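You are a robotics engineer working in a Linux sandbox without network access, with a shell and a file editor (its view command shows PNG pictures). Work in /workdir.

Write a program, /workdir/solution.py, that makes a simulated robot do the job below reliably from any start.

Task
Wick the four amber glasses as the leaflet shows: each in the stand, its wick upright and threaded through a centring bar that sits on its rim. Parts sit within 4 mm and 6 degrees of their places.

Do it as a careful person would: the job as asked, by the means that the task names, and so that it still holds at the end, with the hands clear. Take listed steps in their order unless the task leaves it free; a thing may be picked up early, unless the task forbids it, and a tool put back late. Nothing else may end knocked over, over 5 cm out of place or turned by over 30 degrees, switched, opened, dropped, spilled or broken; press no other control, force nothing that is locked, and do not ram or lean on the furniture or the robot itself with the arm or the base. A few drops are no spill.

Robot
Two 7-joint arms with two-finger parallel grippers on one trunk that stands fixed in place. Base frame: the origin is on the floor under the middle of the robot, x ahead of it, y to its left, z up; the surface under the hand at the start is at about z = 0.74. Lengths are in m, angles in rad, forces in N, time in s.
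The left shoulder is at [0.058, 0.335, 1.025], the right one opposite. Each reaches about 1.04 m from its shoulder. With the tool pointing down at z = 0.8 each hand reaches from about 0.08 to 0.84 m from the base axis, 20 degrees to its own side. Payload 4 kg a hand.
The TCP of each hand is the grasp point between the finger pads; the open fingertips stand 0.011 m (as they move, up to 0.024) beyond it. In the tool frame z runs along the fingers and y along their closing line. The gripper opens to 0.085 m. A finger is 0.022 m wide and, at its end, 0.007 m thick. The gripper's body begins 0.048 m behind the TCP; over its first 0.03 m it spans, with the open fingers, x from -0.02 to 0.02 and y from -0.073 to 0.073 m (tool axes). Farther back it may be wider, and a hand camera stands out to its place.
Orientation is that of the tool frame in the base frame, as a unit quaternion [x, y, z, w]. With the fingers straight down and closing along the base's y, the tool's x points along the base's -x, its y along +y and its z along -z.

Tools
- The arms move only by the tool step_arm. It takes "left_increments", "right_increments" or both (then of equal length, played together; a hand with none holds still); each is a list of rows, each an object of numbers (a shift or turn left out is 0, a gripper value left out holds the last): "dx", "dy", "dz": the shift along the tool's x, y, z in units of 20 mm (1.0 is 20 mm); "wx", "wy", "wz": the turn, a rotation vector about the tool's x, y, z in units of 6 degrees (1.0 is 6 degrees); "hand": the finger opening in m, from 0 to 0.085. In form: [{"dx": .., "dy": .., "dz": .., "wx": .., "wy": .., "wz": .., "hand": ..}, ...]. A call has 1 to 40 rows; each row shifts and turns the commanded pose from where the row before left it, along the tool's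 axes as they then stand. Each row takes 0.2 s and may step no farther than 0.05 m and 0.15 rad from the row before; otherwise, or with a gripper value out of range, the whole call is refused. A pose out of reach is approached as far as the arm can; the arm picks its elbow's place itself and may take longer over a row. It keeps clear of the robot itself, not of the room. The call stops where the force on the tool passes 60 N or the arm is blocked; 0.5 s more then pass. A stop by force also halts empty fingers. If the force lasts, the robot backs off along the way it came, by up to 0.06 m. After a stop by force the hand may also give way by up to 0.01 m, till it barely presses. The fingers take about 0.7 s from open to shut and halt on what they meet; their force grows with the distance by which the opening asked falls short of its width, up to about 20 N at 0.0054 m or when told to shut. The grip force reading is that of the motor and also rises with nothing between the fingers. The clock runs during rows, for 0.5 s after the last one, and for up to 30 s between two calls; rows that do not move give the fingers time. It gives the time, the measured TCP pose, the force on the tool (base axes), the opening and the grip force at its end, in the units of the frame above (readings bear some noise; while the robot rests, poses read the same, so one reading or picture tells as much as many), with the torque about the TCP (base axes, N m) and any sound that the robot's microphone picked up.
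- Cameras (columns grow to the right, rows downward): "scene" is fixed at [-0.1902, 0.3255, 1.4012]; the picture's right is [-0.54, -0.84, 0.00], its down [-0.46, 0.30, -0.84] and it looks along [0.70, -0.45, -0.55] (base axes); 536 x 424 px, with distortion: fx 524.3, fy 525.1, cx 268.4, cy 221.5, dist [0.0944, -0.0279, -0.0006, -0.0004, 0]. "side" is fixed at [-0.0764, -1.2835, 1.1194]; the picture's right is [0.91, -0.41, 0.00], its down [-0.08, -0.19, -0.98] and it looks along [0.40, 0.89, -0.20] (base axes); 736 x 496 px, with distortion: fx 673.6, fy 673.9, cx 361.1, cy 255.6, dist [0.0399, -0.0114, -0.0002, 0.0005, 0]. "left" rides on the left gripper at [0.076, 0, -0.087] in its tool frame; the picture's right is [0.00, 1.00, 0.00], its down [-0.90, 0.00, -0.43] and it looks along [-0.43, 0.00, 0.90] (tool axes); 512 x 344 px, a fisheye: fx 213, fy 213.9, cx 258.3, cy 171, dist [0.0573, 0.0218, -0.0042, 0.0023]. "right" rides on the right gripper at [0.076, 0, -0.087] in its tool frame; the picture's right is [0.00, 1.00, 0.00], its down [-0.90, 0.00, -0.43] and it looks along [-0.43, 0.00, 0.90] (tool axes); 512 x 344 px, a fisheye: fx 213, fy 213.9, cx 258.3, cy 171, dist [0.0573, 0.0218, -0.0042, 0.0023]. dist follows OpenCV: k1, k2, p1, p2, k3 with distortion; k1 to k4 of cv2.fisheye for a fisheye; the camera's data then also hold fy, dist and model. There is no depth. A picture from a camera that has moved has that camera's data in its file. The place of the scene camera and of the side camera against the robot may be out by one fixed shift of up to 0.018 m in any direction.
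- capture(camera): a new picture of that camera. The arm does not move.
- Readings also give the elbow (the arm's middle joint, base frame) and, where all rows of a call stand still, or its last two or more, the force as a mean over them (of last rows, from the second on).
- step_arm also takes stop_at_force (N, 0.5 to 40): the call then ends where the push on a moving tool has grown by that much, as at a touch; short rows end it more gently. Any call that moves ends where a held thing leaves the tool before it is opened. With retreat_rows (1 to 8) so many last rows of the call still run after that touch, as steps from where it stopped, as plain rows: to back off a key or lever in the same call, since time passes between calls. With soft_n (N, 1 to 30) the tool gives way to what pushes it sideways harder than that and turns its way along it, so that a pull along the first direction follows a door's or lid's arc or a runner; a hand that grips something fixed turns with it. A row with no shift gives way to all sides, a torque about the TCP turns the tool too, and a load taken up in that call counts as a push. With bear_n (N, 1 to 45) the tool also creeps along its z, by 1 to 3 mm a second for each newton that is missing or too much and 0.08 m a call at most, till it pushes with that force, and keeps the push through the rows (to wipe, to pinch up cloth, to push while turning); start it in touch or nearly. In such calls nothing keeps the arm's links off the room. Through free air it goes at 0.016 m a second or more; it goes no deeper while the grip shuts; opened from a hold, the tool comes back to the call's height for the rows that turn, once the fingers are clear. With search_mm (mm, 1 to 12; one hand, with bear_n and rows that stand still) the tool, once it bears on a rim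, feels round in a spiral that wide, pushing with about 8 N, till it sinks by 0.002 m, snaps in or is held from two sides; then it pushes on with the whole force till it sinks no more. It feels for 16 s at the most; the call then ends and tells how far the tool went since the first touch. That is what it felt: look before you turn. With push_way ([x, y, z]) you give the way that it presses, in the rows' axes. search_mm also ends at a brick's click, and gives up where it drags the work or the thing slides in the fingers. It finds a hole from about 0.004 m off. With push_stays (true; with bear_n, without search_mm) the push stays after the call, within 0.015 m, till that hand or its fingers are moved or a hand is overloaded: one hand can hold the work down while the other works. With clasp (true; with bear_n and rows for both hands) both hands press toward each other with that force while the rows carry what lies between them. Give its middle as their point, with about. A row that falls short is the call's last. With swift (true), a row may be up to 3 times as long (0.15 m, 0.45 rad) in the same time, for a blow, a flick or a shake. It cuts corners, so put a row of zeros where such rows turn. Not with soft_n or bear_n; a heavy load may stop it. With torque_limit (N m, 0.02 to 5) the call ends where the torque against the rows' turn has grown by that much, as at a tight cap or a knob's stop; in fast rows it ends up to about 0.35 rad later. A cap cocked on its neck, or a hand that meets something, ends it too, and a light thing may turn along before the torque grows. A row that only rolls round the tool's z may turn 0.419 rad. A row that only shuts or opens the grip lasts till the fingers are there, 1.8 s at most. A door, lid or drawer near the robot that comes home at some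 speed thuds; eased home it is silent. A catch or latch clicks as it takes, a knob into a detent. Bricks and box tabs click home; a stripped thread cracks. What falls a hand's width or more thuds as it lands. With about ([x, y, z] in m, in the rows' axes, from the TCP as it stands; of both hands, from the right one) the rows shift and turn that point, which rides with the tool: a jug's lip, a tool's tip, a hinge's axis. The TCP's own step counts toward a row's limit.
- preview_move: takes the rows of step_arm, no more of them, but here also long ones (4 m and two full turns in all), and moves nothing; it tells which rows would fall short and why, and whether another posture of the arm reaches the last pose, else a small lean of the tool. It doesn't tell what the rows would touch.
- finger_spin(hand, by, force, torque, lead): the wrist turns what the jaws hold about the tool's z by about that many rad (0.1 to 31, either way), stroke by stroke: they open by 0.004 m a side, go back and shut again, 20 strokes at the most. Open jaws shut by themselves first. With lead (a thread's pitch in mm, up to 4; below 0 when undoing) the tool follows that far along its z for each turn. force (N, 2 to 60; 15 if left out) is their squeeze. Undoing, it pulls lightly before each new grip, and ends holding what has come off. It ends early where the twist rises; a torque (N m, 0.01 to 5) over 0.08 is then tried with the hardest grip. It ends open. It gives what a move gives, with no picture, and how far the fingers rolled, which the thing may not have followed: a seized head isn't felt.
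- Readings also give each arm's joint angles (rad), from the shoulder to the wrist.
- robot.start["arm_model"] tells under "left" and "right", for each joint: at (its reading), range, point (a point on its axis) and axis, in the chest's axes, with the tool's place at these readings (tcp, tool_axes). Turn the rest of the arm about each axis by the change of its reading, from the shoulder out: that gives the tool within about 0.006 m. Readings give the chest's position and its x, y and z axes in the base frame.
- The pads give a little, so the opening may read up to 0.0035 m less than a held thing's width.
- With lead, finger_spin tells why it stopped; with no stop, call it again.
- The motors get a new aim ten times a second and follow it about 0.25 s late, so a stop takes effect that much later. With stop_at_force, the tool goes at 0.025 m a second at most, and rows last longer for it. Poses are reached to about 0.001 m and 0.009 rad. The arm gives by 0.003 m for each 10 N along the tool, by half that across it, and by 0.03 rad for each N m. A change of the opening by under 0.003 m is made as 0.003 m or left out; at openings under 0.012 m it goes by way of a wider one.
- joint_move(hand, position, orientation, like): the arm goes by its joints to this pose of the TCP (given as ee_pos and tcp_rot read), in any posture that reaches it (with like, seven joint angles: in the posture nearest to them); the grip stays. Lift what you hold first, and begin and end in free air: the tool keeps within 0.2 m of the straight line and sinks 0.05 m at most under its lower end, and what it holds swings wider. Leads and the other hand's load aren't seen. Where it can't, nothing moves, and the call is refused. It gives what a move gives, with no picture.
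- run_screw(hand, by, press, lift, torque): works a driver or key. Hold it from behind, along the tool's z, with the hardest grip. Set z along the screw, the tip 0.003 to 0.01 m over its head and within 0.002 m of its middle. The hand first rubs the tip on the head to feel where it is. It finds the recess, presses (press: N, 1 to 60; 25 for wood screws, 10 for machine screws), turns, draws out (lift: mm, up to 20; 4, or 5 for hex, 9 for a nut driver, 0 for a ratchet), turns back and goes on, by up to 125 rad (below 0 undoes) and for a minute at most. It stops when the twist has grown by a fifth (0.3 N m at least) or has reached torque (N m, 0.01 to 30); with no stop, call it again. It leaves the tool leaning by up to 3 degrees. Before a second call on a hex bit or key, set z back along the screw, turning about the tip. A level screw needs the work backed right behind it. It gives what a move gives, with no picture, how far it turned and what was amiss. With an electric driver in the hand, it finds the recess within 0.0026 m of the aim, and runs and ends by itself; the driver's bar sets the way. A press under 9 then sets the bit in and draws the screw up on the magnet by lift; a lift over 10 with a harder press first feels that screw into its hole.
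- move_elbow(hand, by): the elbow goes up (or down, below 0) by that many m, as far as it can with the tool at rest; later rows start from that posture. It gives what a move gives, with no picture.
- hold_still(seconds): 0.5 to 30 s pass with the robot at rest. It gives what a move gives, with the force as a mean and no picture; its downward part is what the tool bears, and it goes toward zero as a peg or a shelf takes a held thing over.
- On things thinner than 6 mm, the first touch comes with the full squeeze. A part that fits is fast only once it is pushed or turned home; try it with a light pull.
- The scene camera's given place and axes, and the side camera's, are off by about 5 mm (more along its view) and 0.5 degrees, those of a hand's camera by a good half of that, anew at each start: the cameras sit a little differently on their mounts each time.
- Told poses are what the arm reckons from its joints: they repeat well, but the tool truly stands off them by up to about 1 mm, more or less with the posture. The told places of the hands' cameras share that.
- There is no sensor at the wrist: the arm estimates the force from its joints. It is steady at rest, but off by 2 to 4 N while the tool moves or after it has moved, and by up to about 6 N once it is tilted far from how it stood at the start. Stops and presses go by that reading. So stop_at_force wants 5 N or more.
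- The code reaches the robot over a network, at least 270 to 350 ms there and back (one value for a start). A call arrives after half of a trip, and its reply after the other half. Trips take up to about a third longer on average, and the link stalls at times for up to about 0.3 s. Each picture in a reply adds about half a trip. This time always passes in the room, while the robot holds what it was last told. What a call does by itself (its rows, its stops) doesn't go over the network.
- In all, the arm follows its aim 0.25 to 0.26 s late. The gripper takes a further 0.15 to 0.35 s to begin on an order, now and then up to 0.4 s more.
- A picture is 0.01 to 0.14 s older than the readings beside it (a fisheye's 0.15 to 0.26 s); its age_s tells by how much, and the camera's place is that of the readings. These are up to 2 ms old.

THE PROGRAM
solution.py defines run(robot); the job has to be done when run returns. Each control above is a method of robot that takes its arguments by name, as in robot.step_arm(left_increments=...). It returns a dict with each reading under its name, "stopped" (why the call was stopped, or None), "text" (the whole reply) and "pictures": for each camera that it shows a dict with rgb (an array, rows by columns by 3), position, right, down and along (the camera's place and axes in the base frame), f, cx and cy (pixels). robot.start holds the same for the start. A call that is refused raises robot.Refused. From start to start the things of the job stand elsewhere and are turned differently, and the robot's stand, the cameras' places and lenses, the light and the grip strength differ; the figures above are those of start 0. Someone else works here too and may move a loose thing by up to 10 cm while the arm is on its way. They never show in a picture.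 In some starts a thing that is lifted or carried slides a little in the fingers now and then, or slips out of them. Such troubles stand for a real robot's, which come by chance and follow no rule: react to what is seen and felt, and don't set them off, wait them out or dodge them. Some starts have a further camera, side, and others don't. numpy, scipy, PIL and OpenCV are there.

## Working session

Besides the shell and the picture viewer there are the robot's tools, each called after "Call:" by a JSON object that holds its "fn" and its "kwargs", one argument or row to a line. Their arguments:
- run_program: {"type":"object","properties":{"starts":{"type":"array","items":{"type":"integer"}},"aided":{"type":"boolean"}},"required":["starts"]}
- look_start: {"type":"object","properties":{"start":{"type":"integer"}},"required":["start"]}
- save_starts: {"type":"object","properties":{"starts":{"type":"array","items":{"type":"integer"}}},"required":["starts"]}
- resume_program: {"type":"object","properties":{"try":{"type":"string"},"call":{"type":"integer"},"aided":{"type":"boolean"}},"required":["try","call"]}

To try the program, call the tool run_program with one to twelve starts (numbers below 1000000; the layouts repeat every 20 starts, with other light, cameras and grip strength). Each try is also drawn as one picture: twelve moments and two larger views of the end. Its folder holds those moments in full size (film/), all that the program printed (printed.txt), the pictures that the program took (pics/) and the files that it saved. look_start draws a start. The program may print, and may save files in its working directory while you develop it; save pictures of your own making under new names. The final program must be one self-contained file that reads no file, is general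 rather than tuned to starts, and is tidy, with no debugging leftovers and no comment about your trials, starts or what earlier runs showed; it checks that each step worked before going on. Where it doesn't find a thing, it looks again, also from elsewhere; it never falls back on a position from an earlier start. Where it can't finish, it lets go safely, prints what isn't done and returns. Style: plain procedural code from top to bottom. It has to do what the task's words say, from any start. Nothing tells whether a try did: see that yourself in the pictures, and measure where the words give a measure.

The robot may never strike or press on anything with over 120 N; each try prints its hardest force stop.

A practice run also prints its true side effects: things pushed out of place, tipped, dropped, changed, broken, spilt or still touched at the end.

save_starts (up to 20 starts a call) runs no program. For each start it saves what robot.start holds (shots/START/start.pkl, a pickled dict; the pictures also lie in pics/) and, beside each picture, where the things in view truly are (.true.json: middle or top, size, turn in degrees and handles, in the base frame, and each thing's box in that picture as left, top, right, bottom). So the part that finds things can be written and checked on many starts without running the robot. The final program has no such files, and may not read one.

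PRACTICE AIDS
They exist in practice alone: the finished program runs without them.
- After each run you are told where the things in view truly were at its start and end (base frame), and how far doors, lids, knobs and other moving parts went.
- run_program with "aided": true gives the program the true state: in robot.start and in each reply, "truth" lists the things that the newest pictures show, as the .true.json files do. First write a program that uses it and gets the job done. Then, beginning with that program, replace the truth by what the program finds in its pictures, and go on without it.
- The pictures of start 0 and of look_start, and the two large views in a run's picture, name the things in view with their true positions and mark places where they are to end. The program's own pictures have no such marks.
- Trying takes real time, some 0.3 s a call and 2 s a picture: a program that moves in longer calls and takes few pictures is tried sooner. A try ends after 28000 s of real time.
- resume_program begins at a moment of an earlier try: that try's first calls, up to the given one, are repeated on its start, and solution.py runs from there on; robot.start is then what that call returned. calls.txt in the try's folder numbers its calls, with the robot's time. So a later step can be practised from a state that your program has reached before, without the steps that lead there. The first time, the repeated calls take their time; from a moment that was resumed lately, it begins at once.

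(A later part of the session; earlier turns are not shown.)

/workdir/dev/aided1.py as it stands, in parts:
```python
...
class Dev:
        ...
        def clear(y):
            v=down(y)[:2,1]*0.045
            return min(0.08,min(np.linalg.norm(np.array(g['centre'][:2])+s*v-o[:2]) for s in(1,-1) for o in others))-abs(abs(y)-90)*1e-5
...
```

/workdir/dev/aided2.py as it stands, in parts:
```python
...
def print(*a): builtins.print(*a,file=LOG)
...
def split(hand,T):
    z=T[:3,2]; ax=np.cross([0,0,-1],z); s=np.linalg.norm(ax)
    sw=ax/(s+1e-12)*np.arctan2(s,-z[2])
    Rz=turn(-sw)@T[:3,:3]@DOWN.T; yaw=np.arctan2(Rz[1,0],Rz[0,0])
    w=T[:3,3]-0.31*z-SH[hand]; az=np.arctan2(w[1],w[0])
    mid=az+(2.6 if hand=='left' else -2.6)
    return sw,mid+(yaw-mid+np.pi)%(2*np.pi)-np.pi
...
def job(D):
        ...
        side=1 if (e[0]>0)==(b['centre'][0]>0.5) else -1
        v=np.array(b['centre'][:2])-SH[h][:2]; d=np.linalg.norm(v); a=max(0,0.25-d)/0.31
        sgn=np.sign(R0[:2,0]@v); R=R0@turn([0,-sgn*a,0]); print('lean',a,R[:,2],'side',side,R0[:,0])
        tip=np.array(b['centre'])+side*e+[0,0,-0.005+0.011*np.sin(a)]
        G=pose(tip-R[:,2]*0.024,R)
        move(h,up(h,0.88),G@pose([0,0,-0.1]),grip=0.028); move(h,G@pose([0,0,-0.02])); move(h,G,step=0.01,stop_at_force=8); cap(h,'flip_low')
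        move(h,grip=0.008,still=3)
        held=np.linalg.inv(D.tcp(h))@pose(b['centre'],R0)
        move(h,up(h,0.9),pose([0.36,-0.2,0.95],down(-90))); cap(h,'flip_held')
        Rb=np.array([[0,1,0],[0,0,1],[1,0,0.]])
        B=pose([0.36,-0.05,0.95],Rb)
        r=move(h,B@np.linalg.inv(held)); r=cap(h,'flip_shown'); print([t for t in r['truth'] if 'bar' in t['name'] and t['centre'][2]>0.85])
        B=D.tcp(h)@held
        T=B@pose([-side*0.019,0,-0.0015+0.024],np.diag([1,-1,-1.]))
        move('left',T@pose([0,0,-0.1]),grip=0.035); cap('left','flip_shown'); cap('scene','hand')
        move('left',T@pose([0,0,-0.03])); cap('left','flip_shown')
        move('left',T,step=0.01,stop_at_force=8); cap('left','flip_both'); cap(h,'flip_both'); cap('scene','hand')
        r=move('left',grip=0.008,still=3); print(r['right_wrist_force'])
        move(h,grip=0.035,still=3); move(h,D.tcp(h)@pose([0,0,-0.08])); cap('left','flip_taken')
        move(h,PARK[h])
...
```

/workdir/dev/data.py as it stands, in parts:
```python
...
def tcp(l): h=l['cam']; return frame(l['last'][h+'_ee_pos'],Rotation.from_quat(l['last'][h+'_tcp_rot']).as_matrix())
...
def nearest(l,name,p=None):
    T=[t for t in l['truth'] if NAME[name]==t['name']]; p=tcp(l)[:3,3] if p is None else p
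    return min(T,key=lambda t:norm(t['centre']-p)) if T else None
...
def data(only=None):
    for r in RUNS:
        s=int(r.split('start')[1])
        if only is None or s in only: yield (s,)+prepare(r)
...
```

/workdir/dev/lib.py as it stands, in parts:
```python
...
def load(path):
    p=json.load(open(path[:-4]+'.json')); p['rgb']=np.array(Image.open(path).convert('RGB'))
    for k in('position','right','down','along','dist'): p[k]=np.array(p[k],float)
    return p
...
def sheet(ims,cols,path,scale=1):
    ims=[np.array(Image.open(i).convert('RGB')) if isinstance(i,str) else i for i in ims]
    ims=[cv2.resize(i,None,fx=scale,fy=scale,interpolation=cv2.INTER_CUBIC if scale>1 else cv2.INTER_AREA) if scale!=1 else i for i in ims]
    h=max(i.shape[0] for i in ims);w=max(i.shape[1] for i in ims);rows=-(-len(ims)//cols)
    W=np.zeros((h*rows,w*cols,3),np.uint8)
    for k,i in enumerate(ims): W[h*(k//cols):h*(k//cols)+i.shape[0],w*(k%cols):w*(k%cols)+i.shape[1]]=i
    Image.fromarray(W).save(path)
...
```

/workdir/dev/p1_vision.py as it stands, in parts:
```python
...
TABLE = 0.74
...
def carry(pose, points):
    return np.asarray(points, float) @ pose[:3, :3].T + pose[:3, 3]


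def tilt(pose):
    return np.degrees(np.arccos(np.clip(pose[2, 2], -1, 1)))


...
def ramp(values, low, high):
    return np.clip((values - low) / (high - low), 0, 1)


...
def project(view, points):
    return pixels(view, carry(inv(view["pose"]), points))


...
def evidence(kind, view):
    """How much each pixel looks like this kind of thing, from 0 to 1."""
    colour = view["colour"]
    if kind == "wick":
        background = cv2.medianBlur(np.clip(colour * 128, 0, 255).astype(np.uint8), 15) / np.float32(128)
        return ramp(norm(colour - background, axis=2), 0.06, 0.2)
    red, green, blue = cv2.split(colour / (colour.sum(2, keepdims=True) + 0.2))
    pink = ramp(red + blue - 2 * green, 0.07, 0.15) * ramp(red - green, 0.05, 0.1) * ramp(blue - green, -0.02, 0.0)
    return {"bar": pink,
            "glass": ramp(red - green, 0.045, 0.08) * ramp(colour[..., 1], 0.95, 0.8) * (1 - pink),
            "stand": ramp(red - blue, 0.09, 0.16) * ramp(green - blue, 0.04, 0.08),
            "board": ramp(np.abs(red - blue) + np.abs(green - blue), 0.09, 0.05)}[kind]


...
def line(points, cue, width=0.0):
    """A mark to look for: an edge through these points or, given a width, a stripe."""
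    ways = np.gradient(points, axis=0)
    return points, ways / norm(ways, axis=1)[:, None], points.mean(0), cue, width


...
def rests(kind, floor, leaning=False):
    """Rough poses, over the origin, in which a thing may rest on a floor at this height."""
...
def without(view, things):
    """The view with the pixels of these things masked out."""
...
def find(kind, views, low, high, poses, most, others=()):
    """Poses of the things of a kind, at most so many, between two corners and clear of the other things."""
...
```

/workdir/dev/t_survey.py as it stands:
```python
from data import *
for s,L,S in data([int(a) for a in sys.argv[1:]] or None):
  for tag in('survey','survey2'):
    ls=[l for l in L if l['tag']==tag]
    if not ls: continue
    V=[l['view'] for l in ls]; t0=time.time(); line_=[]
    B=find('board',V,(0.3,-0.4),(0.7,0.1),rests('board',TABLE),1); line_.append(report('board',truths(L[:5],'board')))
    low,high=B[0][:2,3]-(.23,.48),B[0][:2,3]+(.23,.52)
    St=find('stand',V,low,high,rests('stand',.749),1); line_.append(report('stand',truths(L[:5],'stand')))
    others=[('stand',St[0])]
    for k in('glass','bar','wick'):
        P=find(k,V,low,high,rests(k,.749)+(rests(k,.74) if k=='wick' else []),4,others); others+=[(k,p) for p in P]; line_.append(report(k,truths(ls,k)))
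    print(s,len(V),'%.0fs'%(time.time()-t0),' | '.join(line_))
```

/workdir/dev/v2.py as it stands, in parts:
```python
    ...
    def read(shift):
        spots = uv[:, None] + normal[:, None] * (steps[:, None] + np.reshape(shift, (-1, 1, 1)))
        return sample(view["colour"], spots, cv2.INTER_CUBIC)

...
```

View /workdir/v/a.png

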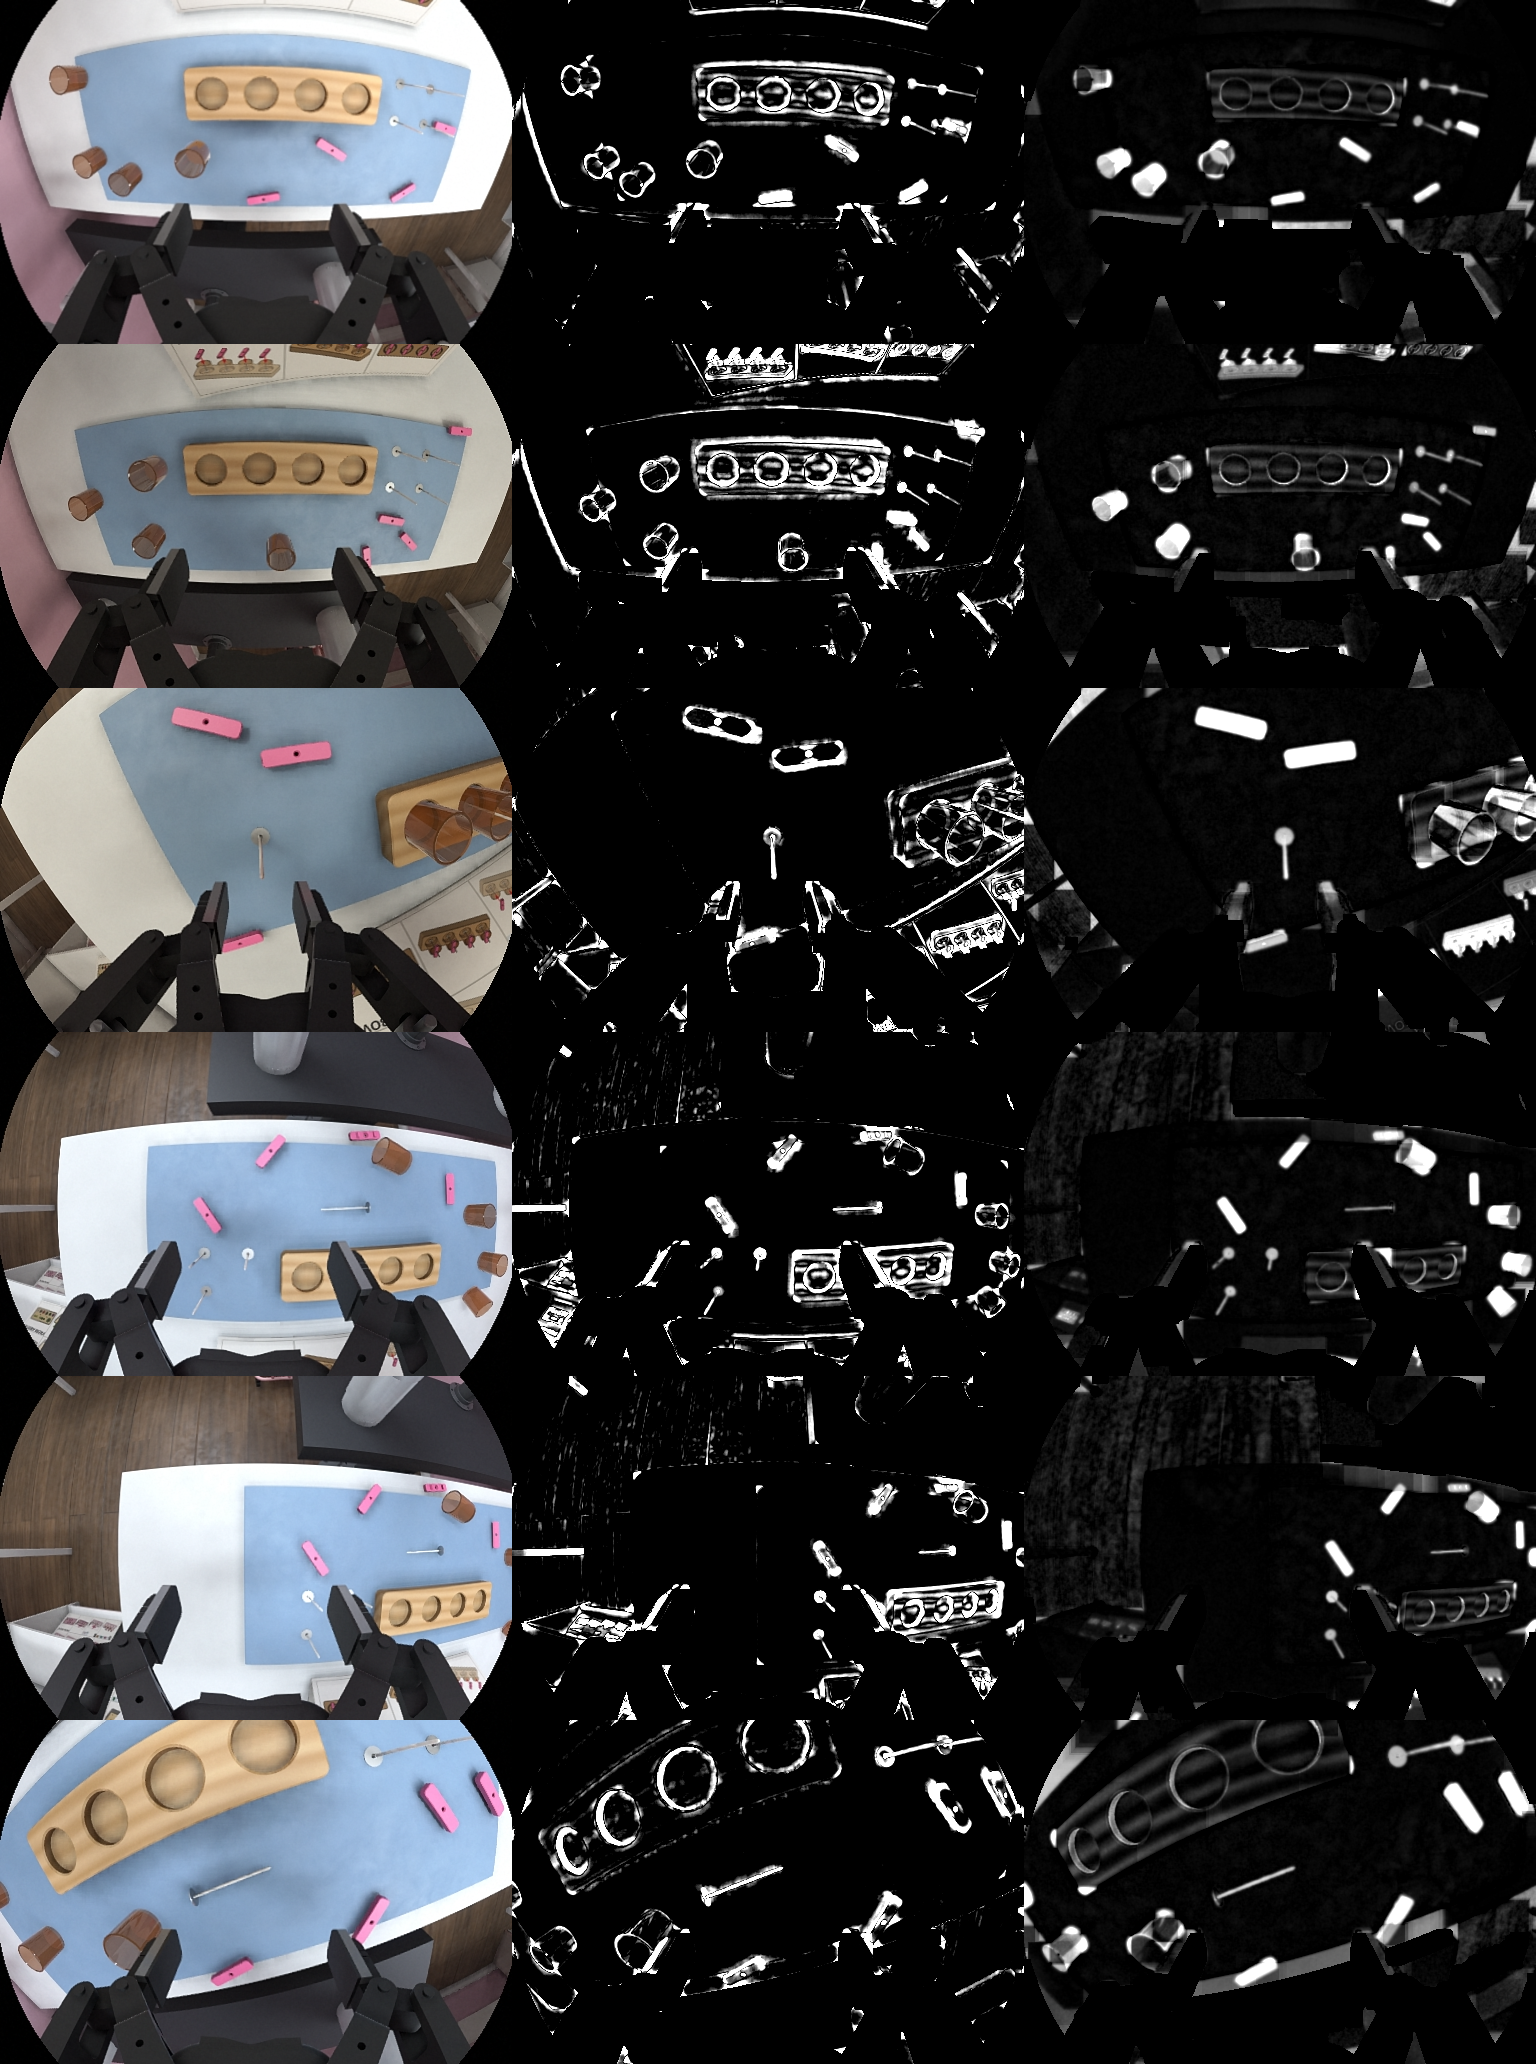

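```bash
cd /workdir/dev; python - <<'E'
s=open('p1_vision.py').read()
a=s.index('    if kind == "wick":\n        background'); b=s.index('    pink = ramp')
s=s[:a]+'''    red, green, blue = cv2.split(colour / (colour.sum(2, keepdims=True) + 0.2))
    if kind == "wick":
        warmth, light = ((layer - cv2.medianBlur(np.clip(layer, 0, 255).astype(np.uint8), 27)).astype(np.float32)
                         for layer in (60 + 400 * (red - blue), 100 * colour[..., 1]))
        off_board = 1 - cv2.dilate(evidence("board", view), np.ones((9, 9)))
        return np.maximum(ramp(np.abs(warmth), 5, 12), ramp(np.abs(light), 6, 16) * off_board)
'''+s[b:]
open('p1_vision.py','w').write(s)
s=open('t_survey.py').read()
s=s.replace("low,high=B[0][:2,3]-(.23,.48),B[0][:2,3]+(.23,.52)","low,high=B[0][:2,3]-(.21,.48),B[0][:2,3]+(.21,.52)")
s=s.replace("P=find(k,V,low,high,rests(k,.749)+(rests(k,.74) if k=='wick' else []),4,others)","P=find(k,V,low,high,rests(k,.749),4,others) if k!='wick' else find(k,V,low+(.03,0),high-(.03,0),rests(k,.749),4,others)")
s=s.replace("' | '.join(line_))","' | '.join(line_[-1:]))")
open('t_survey.py','w').write(s)
E
python t_survey.py 2>&1 | cut -c1-500
```

```text
0 2 7s wick: 0.76/0.67 d2 t0, 0.69/0.59 d3 t3, 0.68/0.83 d2 t2, 0.65/0.77 d2 t2
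1 3 7s wick: 0.76/0.65 d1 t0, 0.72/0.72 d2 t2, 0.72/0.38 FALSE, 0.66/0.68 d2 t0, 0.65/0.69 d3 t2
4 3 9s wick: 0.75/0.49 d3 t2, 0.71/0.06 FALSE, 0.71/0.05 FALSE, 0.71/0.08 FALSE, 0.70/0.39 d6 t7, 0.69/0.08 FALSE, 0.69/0.48 d3 t1, 0.69/0.10 FALSE, 0.68/0.31 FALSE, 0.67/0.21 FALSE, 0.66/0.13 FALSE
5 3 5s wick: 0.77/0.55 d1 t0, 0.75/0.10 FALSE, 0.73/0.56 d1 t1, 0.71/0.08 FALSE, 0.71/0.09 FALSE, 0.71/0.08 FALSE, 0.71/0.08 FALSE, 0.71/0.10 FALSE, 0.71/0.12 FALSE, 0.70/0.54 d2 t1, 0.70/0.09 FALSE
6 3 6s wick: 0.78/0.11 FALSE, 0.77/0.13 FALSE, 0.76/0.14 FALSE, 0.76/0.57 d2 t1, 0.74/0.12 FALSE, 0.74/0.56 d11 t4, 0.73/0.11 FALSE, 0.73/0.14 FALSE, 0.73/0.54 d3 t1, 0.71/0.08 FALSE, 0.71/0.17 FALSE
8 3 6s wick: 0.79/0.11 FALSE, 0.77/0.44 d2 t1, 0.76/0.12 FALSE, 0.75/0.43 d1 t1, 0.74/0.09 FALSE, 0.74/0.55 d1 t1, 0.74/0.09 FALSE, 0.73/0.06 FALSE, 0.72/0.41 d5 t6
9 3 5s wick: 0.82/0.58 d2 t1, 0.81/0.55 d1 t1, 0.77/0.12 FALSE, 0.76/0.63 d2 t0, 0.76/0.66 d2 t0
11 3 8s wick: 0.81/0.69 d2 t0, 0.81/0.75 d2 t0, 0.76/0.09 FALSE, 0.71/0.37 FALSE, 0.70/0.71 d2 t0, 0.70/0.15 FALSE, 0.70/0.38 FALSE, 0.62/0.44 d17 t3
12 3 8s wick: 0.79/0.60 d1 t1, 0.76/0.57 d2 t1, 0.74/0.11 FALSE, 0.73/0.11 FALSE, 0.73/0.07 FALSE, 0.71/0.38 FALSE, 0.71/0.10 FALSE, 0.71/0.12 FALSE, 0.70/0.09 FALSE, 0.70/0.73 d1 t1, 0.68/0.09 FALSE
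15 3 5s wick: 0.79/0.48 d2 t1, 0.78/0.45 d3 t1, 0.77/0.08 FALSE, 0.76/0.42 d9 t3, 0.74/0.07 FALSE, 0.74/0.08 FALSE, 0.74/0.13 FALSE, 0.74/0.41 d3 t1
16 3 5s wick: 0.83/0.18 FALSE, 0.79/0.61 d2 t0, 0.78/0.47 d11 t3, 0.78/0.09 FALSE, 0.77/0.53 d1 t0, 0.75/0.06 FALSE, 0.75/0.12 FALSE, 0.75/0.62 d1 t1
17 3 6s wick: 0.82/0.73 d1 t1, 0.81/0.75 d1 t1, 0.75/0.01 FALSE, 0.73/0.58 d9 t1, 0.73/0.40 FALSE, 0.69/0.13 FALSE, 0.69/0.71 d2 t1
10 8 12s wick: 0.72/0.06 FALSE, 0.69/0.08 FALSE, 0.68/0.63 d2 t3, 0.67/0.38 d1 t1, 0.67/0.49 d1 t2, 0.66/0.24 FALSE, 0.65/0.46 d1 t1, 0.58/0.05 FALSE, 0.56/0.08 FALSE, 0.56/0.28 FALSE, 0.55/0.08 FALSE
10 4 8s wick: 0.99/0.79 d4 t99(96), 0.74/0.42 d1 t0, 0.74/0.08 FALSE, 0.74/0.07 FALSE, 0.74/0.45 d1 t1, 0.71/0.07 FALSE, 0.65/0.10 FALSE, 0.64/0.38 d1 t0, 0.63/0.08 FALSE, 0.63/0.07 FALSE, 0.63/0.46 FALSE[0.36 0.11 0.74]
13 8 11s wick: 0.78/0.51 d1 t0, 0.69/0.42 d13 t1, 0.68/0.57 FALSE[ 0.69 -0.29  0.76], 0.63/0.56 d10 t2
13 4 8s wick: 0.98/0.79 d4 t91(96), 0.87/0.39 d2 t0, 0.83/0.43 d2 t1, 0.64/0.10 FALSE, 0.58/0.02 FALSE, 0.55/0.09 FALSE, 0.53/0.39 FALSE, 0.53/0.04 FALSE, 0.53/0.10 FALSE, 0.53/0.10 FALSE, 0.52/0.23 FALSE
18 8 9s wick: 0.77/0.07 FALSE, 0.77/0.58 d1 t1, 0.76/0.64 d2 t1, 0.73/0.68 d2 t1, 0.67/0.53 d1 t0
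19 8 9s wick: 0.73/0.78 d1 t1, 0.71/0.06 FALSE, 0.71/0.58 d2 t1, 0.71/0.48 d1 t1, 0.70/0.65 d1 t1
2 8 10s wick: 0.75/0.51 d2 t1, 0.73/0.66 d4 t4, 0.69/0.51 d3 t2, 0.60/0.30 d13 t1, 0.58/0.09 FALSE, 0.49/0.07 FALSE, 0.47/0.17 FALSE, 0.47/0.17 FALSE, 0.47/0.02 FALSE, 0.47/0.13 FALSE, 0.42/0.11 FALSE
2 4 6s wick: 0.99/0.78 d5 t88(96), 0.83/0.68 d1 t1, 0.83/0.06 FALSE, 0.82/0.62 d2 t0, 0.75/0.03 FALSE, 0.73/0.43 d2 t1
7 8 9s wick: 0.74/0.66 d1 t1, 0.68/0.71 d1 t1, 0.67/0.77 d3 t2, 0.67/0.58 d1 t0
7 4 6s wick: 0.98/0.78 d3 t92(96), 0.84/0.62 d1 t0, 0.77/0.65 d1 t1, 0.71/0.56 d0 t0
```

```bash
cd /workdir/dev; cat > t_show.py <<'E'
from data import *
ims=[]
for s,L,S in data([5,13]):
    ls=[l for l in L if l['tag']=='survey']; V=[l['view'] for l in ls]
    B=find('board',V,(0.3,-0.4),(0.7,0.1),rests('board',TABLE),1)
    low,high=B[0][:2,3]-(.21,.48),B[0][:2,3]+(.21,.52); others=[('stand',S)]
    for k in('glass','bar'): others+=[(k,p) for p in find(k,V,low,high,rests(k,.749),4,others)]
    find.log.clear(); find('wick',V,low+(.03,0),high-(.03,0),rests('wick',.749),4,others)
    print(B[0][:3,3],[(np.round(P[:3,3],3).tolist(),round(tilt(P))) for k,sc,m,P in find.log])
    for l in ls[:3] if s==5 else ls[3:6]:
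        v=without(l['view'],others); im=np.dstack([np.clip(evidence('wick',v)*v['clear']*255,0,255).astype(np.uint8)]*2+[(v['clear']*80).astype(np.uint8)]).copy()
        for k,sc,m,P in find.log:
            u=project(v,carry(P,[[0,0,-.042],[0,0,.042]])).astype(int); cv2.line(im,tuple(u[0].tolist()),tuple(u[1].tolist()),(255,0,0),1)
        ims+=[im]
sheet(ims,3,'/workdir/v/a.png')
E
python t_show.py
```

```text
[ 0.4  -0.17  0.74] [([0.433, -0.384, 0.792], 0), ([0.22, -0.58, 0.755], 96), ([0.503, -0.384, 0.792], 1), ([0.227, -0.298, 0.751], 93), ([0.223, -0.232, 0.757], 95), ([0.226, 0.024, 0.756], 94), ([0.225, -0.382, 0.757], 95), ([0.223, 0.21, 0.757], 95), ([0.22, 0.163, 0.759], 92), ([0.434, -0.459, 0.792], 1), ([0.221, -0.468, 0.757], 97)]
[ 0.5  -0.17  0.75] [([0.533, -0.46, 0.793], 0), ([0.534, -0.386, 0.805], 1), ([0.687, -0.293, 0.762], 93), ([0.603, -0.384, 0.802], 2)]
```

View /workdir/v/a.png

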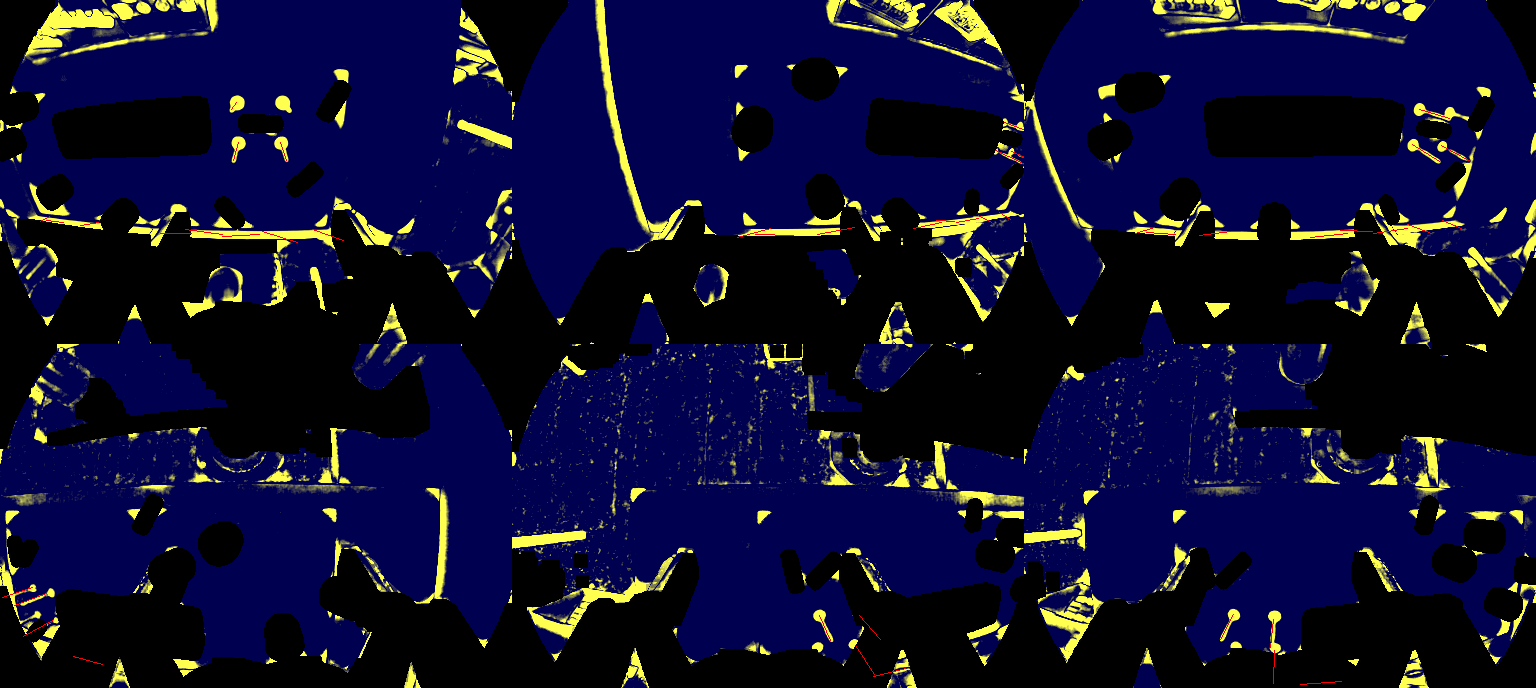

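```bash
cd /workdir/dev; cat > t_show.py <<'E'
from data import *
ims=[]
def crop(l,p,size=80,scale=3):
    c=project(l['view'],np.array(p)); x0,y0=int(c[0])-size//2,int(c[1])-size//2
    A=np.array([[scale,0,-x0*scale],[0,scale,-y0*scale]],float)
    return cv2.warpAffine(l['pic']['rgb'],A,(size*scale,size*scale),flags=cv2.INTER_CUBIC)
for s,L,S in data([2,7,13,18,19,6]):
    for tag in('flipped','lying centring bar','flip_shown','flip_held','bar','bheld','bplaced'):
        ls=[l for l in L if l['tag']==tag and l['cam']=='right'][:3]
        for l in ls:
            t=nearest(l,'bar',carry(tcp(l),(0,0,0.06)))
            if t: ims.append(cv2.putText(crop(l,t['centre'],120 if 'held' in tag or 'shown' in tag or 'placed' in tag else 80,2 if 'held' in tag or 'shown' in tag or 'placed' in tag else 3),'%d %s t%d z%.3f'%(s,tag[:6],t['tilt'],t['centre'][2]),(2,14),0,0.5,(0,255,0)))
sheet(ims,8,'/workdir/v/a.png')
E
python t_show.py
```

```text
(no output)
```

View /workdir/v/a.png

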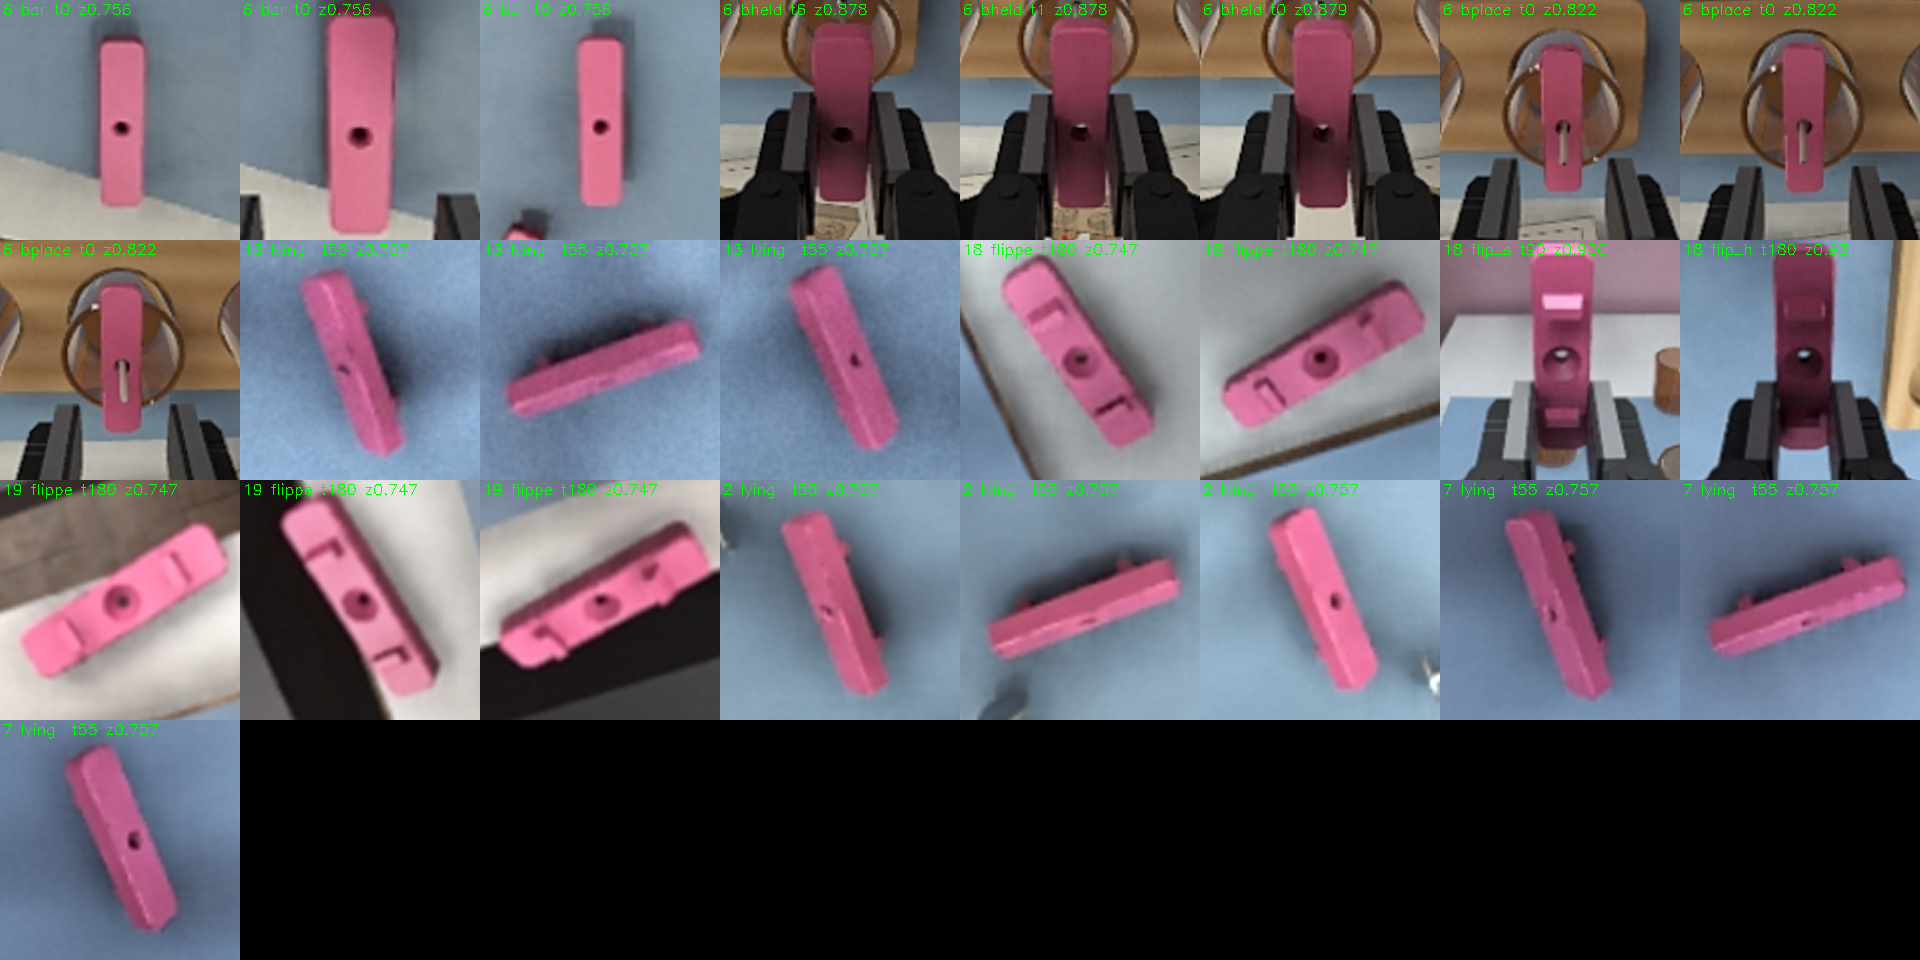

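```bash
cd /workdir
for r in runs/005_start0 runs/006_* runs/007_*; do f=$r/dev_log.txt; [ -f $f ] || f=$r/printed.txt; echo $r $(grep -h "inhand\|LOST\|left the tool" $f | sed 's/ *inhand//; s/.*stopped in row \([0-9]*\).*/row\1/' | tr -s ' ' | tr '\n' '|'); done; grep -h -B4 -A3 "changed glass " runs/007_start17/dev_log.txt | cut -c1-150; grep -h -A2 "left the tool" runs/005_start0/printed.txt runs/006_start1/printed.txt | cut -c1-170
```

```text
runs/005_start0 [ 0.5 -0.7 -19. ] 0| [ 0.3 -0.1 -19.1] 1|row7|LOST glass| [ -0.8 0.2 -20.3] 1| [ 0. 0.2 -20.8] 0| [ 0.8 0.1 -39.4] 1| [ 0.3 -1. -39.2] 0| [ -0.1 0. -39.8] 1| [ -0.4 -0.3 -38.7] 0| [ -0.3 -0.5 -21.9] 1 -180.0| [ 1. -1.1 -23.3] 1 180.0| [ -0.4 -0.6 -22.9] 0 0.0| [ -0.4 -0.4 -22.1] 1 0.0|
runs/006_start1 [ 0.1 0.7 -18.8] 0| [ -0.9 -0.5 -19.1] 1| [ -0.3 -0.5 -19.7] 0| [ -0.1 0.5 -19.8] 0| [ -0.5 -0.3 -39.1] 0| [ -0.4 -0.7 -38.9] 0| [ 0.4 0.6 -39.1] 0| [ 0.8 0.6 -38.6] 0|row8|LOST bar| [ -1.5 0. -23.3] 0 0.0| [ 0.6 -1.1 -24.1] 0 0.0| [ 0.2 0.2 -21.5] 0 0.0| [ -0.7 0.6 -22.9] 0 -180.0|
runs/006_start4 [ -0.2 -1. -19.7] 1| [ -0.1 0.2 -20.1] 0| [ 0. 0.5 -19.7] 0| [ 0.5 0.3 -20.6] 0| [ 1.7 -0.1 -39.6] 0| [ 0.6 -1.1 -40. ] 0| [ -0.6 0.3 -38.5] 0| [ -0.5 -0.4 -39. ] 0| [ 0.1 -0.4 -22.7] 0 -180.0| [ 1.3 -0.7 -21.4] 0 180.0| [ -0.6 0.5 -23.2] 0 0.0| [ 0.1 0.2 -21.5] 0 0.0|
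runs/006_start9 [ -0.2 2.8 -21.8] 1| [ -0.5 -1.6 -20.8] 0| [ -1.1 3.7 -37.3] 6| [ -0.2 0.1 -19.6] 1| [ 0. -0.6 -39.6] 0| [ 0.3 -0.7 -38.7] 0| [ -0.1 -0.2 -42. ] 0| [ 0.5 -0.4 -38.4] 0| [ 0.3 -0.6 -21.3] 0 0.0| [ 0. 0.2 -22.7] 4 0.0| [ -1.5 -0.2 -22.5] 1 0.0| [ -0.6 0.4 -22.2] 0 180.0|
runs/007_start11 [ -0.3 -0.7 -19.1] 0| [ -0.8 0.8 -22.9] 1| [ -1. -0.2 -22. ] 0| [ -0.9 -0.3 -20.6] 1|
runs/007_start12 [ -0.6 -0.1 -20.3] 1| [ -0.3 -0.2 -19.7] 0| [ 1.7 1.1 -20.3] 0| [ 0.9 1.7 -20.2] 0| [ 0.3 -0.7 -39.4] 0| [ 0. 0.1 -41.4] 0|row4|LOST wick| [ 2.2 -0.4 -39.8] 0| [ 0.5 -1. -39.2] 0| [ -0.5 -0.2 -24.1] 1 0.0| [ -1.1 -0.2 -22.9] 1 -180.0| [ 0.5 -0.5 -24.8] 0 0.0| [ 0.1 -0.2 -22.6] 1 0.0|
runs/007_start15 [ 0.5 0.3 -20.5] 1| [ -0.1 0.5 -19.3] 0| [ -0.2 0.8 -18.6] 0| [ -0.4 0.2 -19.7] 0| [ -0.3 -0.5 -39.1] 0| [ 0.8 -0.6 -39.5] 0| [ -0.6 -1.1 -43.3] 0| [ 0.4 -0.1 -37.7] 1| [ -0.2 0.3 -22.4] 0 0.0|row11|LOST bar| [ -0.8 -0.7 -23.7] 1 180.0| [ 0. -0.2 -25.9] 1 0.0| [ 0.3 -0.6 -22.3] 1 180.0|
runs/007_start16 [ -0.5 -0.5 -19.5] 0| [ -0.8 0.2 -20.1] 0| [ -0.2 -0.3 -19.9] 0| [ -0.5 -0.4 -21.1] 0| [ -0.9 0.1 -39.8] 0| [ 0.8 0.1 -39. ] 0| [ 1. 0.4 -39.9] 0| [ 0. -0.2 -39.8] 0| [ -1.8 -0.9 -21.8] 0 180.0| [ -0.1 -0.6 -21.3] 0 0.0| [ 0. 0.3 -22.7] 0 180.0| [ 0.9 0. -21.8] 1 0.0|
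runs/007_start17 [ -0.6 -0.4 -21.1] 0| [ -0.5 0.8 -18.8] 0| [ 0.5 0.4 -18.9] 0| [ -0.1 0.2 -19.5] 0| [ 1.1 -0.4 -38.3] 0| [ 0.2 -0.7 -40.1] 0| [ 0.4 -0.4 -38.4] 0| [ -0.1 -0.2 -40. ] 0| [ -0.7 -0.3 -22.3] 0 180.0| [ -0.3 0. -22.6] 0 0.0| [ -0.4 -0.4 -24.1] 0 0.0| [ 0.4 -0.2 -24.1] 0 0.0|
runs/007_start5 [ 0.2 -0.7 -20.6] 1| [ 0.1 -0.2 -20.9] 1| [ 0.6 0.1 -19.1] 0| [ -0.2 1.5 -18.5] 1| [ 0.1 -0.3 -39.4] 0| [ 0.7 -0.4 -38.8] 0| [ 0.7 -0.2 -37.3] 1| [ -0.1 -0.8 -39.1] 1| [ 0.2 -0.7 -22.5] 3 -1.0| [ -1.5 -0.6 -22.9] 0 180.0| [ -0.3 -0.3 -22.9] 1 0.0| [ 0.1 -1.4 -22.4] 1 -1.0|
runs/007_start6 [ 0.4 -0.6 -19.6] 0| [ 0.1 0. -20.2] 1| [ 0.4 0.1 -21.1] 1| [ -0.5 -0.4 -19.6] 0| [ 0.5 -2.4 -40. ] 0| [ 0.9 -0.6 -38.9] 0| [ 0.7 -0.9 -39. ] 0| [ 0.3 -0.4 -39.8] 0| [ 1.4 -0.5 -22.1] 6 -180.0| [ -1.5 -0.7 -21.9] 1 0.0| [ -1.2 -0.6 -21.3] 0 0.0| [ -2.5 -0.8 -24.1] 0 -180.0|
runs/007_start8 [ -0.7 -0.7 -19.7] 0| [ 0.3 -0.7 -19.6] 1| [ 0.6 -0.3 -19.8] 1| [ -0.5 0.7 -20.3] 0| [ -0.3 -0.6 -39. ] 0| [ -0.6 -0.3 -39.1] 0| [ -0.3 -0.6 -39.4] 0| [ 0.1 -0.3 -38.8] 1| [ -0.8 -0.2 -23.4] 0 180.0| [ -1.2 -0.8 -22.9] 4 0.0| [ 0.3 -0.9 -22.6] 1 180.0| [ -1.2 0. -21.8] 0 0.0|
18 r [ 0.568 -0.17   0.87 ] 0 err [-0.2 -0.8  0. ] 0.4 F [-0.1, 0.9, 0.0] w 0.0853 0.1 q [-0.2  0.9 -0.9  1.4  0.7  1.2  2.3] 53.8
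20 r [ 0.568 -0.17   0.87 ] 0 err [-0.2  0.3 -0.6] 0.5 F [5.1, -1.9, 0.8] w 0.0853 0.0 q [-0.   1.1 -0.8  0.8  0.5  1.7  2.6] 55.9
22 r [ 0.568 -0.2    0.88 ] -90 err [0.2 1.2 0.8] 0.3 F [0.7, 1.4, -1.6] w 0.0853 0.1 q [-0.   0.7 -0.4  1.4  0.3  1.1  1.1] 60.1
24 r [ 0.481 -0.094  0.87 ] -90 err [ 0.2 -1.5  0. ] 0.3 F [0.9, -0.2, 0.4] w 0.0805 0.1 q [ 0.2  0.6 -0.4  1.6  0.3  0.9  0.8] 63.0
      changed glass amber glass [0.481, -0.094, 0.777] -> [0.426, -0.064, 0.777] -89.0 0
26 r [ 0.426 -0.064  0.87 ] -15 err [-1.  -0.2 -0.5] 0.4 F [2.7, -1.3, -1.0] w 0.0805 0.2 q [ 0.1  0.7 -0.8  1.7  0.6  1.   1.7] 66.7
28 r [ 0.426 -0.064  0.796] -15 err [0.2 0.3 1. ] 0.4 F [0.7, 0.0, -0.3] w 0.0805 0.0 q [ 0.2  0.8 -0.7  1.8  0.7  0.8  1.7] 69.2
30 r [ 0.4262 -0.0638  0.7971] -15 err [0. 0. 0.] 0.0 F [1.2, 0.2, -0.1] w 0.0497 17.9 q [ 0.2  0.8 -0.7  1.8  0.7  0.8  1.7] 72.2
   >> ['stopped in row 7 (left hand): the held thing left the tool; the commanded pose is now the measured one'] {}
      changed gheld amber glass [0.389, 0.103, 0.777] -> [0.416, 0.079, 0.777] 69.0 0
LOST glass
--
   >> ['heard: thud', 'stopped in row 8 (right hand): the held thing left the tool; the commanded pose is now the measured one'] {'heard': 'thud'}
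      changed bheld centring bar [0.32, -0.139, 0.756] -> [0.351, -0.126, 0.756] -68.0 0
LOST bar
```

```bash
cd /workdir; tail -8 runs/007_start11/dev_log.txt | cut -c1-250; tail -5 runs/007_start11/printed.txt; grep -h -A2 -B3 "inhand" runs/006_start9/printed.txt | sed -n 14,22p | cut -c1-200; python - <<'E'
import pickle,numpy as np
d=pickle.load(open('/workdir/shots/0/start.pkl','rb'))
print([k for k in d]); print(d['arm_model']['left'])
E
```

```text
68 l [ 0.5689 -0.1587  0.8286] 90 err [-0.7  0.2 -0.4] 0.2 F [-0.7, -1.4, -0.3] w 0.05 15.8 q [ 0.7  1.2 -0.3  0.5  0.3  1.5  0.7] 136.9
69 l [ 0.5689 -0.1587  0.8076] 90 err [ 0.2 -0.6  4.8] 0.2 F [-0.4, -1.1, 2.3] w 0.05 15.9 q [ 0.7  1.2 -0.3  0.5  0.3  1.4  0.7] 139.5
   >> ["stopped in row 6 (left hand): the force on the tool changed by as much as was asked's line, as far along as th"] {}
70 l [ 0.5691 -0.1593  0.8125] 90 err [0. 0. 0.] 0.0 F [-0.2, -1.2, 2.1] w 0.0699 0.0 q [ 0.7  1.2 -0.3  0.5  0.3  1.4  0.7] 141.4
71 l [ 0.5691 -0.1593  0.87  ] 90 err [ 0.5  0.3 -1.2] 0.0 F [-0.9, 0.0, 1.3] w 0.0699 0.0 q [ 0.7  1.2 -0.3  0.4  0.3  1.6  0.7] 143.5
      changed gplaced amber glass [0.568, -0.159, 0.816] -> [0.569, -0.159, 0.793] 134.0 0
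73 l [0.38 0.28 1.05] 90 err [ 188.  -437.6 -123.8] 89.8 F [-1.4, -1.4, 0.0] w 0.0699 0.0 q [ 0.8  1.3 -0.3  0.   0.2  1.8  0.8] 145.9
   >> [] {'left hand out of reach, approached as far as the arm can': 'row 3 (row 3: joint 4 at its end (1 is at the shoulder); short by 0.024 m and 0.0 rad)'}
               ~~~~^^^^^^^^^^^^^^^^^^^^^^^^^^^^
  File "solution.py", line 56, in move
    if any('out of reach' in k for k in extra) and np.linalg.norm(T[:3,3]-B[:3,3])>0.01: raise RuntimeError('short')
                                                                                         ^^^^^^^^^^^^^^^^^^^^^^^^^^^
RuntimeError: short
--
53 l [0.3176 0.1852 0.7967] 90 err [0. 0. 0.] 0.0 F [0.7, 1.5, 1.5] w 0.0511 29.9 q [ 0.3  0.5 -0.3  2.3  0.3  0.4  0.7] 105.6
54 l [ 0.468 -0.053  0.835] 90 err [ 0.1 -2.7 -0.7] 0.5 F [0.9, -0.5, 1.5] w 0.0514 31.0 q [ 0.6  0.8 -0.3  1.4  0.3  1.   0.6] 109.3
      changed gheld amber glass [0.317, 0.185, 0.777] -> [0.467, -0.052, 0.797] -150.0 6
   inhand [ -1.1   3.7 -37.3] 6
56 l [ 0.4691 -0.0567  0.8453] 90 err [-0.8  2.3 -0.7] 0.7 F [0.8, 1.5, 0.3] w 0.0514 30.6 q [ 0.6  0.8 -0.3  1.3  0.3  1.   0.6] 110.9
57 l [ 0.4691 -0.0567  0.8243] 90 err [ 0.8 -0.1  7.8] 0.2 F [-1.0, 1.4, 1.2] w 0.0514 30.4 q [ 0.6  0.8 -0.3  1.4  0.3  1.   0.6] 113.0
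--
65 l [0.5271 0.1885 0.7962] 90 err [0. 0. 0.] 0.0 F [-0.1, 1.7, 0.5] w 0.0496 17.8 q [ 0.1  0.8 -0.3  1.7  0.3  0.8  1. ] 124.7
['stopped', 'text', 'clock', 'left_ee_pos', 'left_tcp_rot', 'left_wrist_force', 'left_wrist_torque', 'left_width', 'left_gripper_force', 'left_joint angles', 'left_elbow', 'right_ee_pos', 'right_tcp_rot', 'right_wrist_force', 'right_wrist_torque', 'right_width', 'right_gripper_force', 'right_joint angles', 'right_elbow', 'chest position', 'chest axes', 'pictures', 'arm_model']
{'at': [-0.30107, 0.40439, -0.7367, 1.49051, 0.27437, 1.35071, 2.68641], 'range': [[-3.05433, 3.05433], [-2.19911, 2.19911], [-3.05433, 3.05433], [0.03491, 2.53073], [-3.05433, 3.05433], [-2.04204, 2.04204], [-3.05433, 3.05433]], 'point': [[0.06, 0.33, -0.1284], [0.0584, 0.3351, 0.0], [0.1356, 0.3658, 0.1934], [0.2123, 0.3846, 0.3885], [0.3927, 0.2895, 0.345], [0.4855, 0.2439, 0.322], [0.4857, 0.2437, 0.1546]], 'axis': [[0.0, 0.0, -1.0], [-0.2965, 0.955, 0.0], [0.3758, 0.1167, 0.9193], [0.3703, 0.8905, -0.2644], [0.8769, -0.429, -0.2169], [0.4395, 0.8982, 0.0001], [0.0013, -0.0005, -1.0]], 'slides': [False, False, False, False, False, False, False], 'tcp': [0.4858, 0.2436, 0.0125], 'tool_axes': [[-1.0, -0.0001, -0.0013], [-0.0001, 1.0, -0.0005], [0.0013, -0.0005, -1.0]]}
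```

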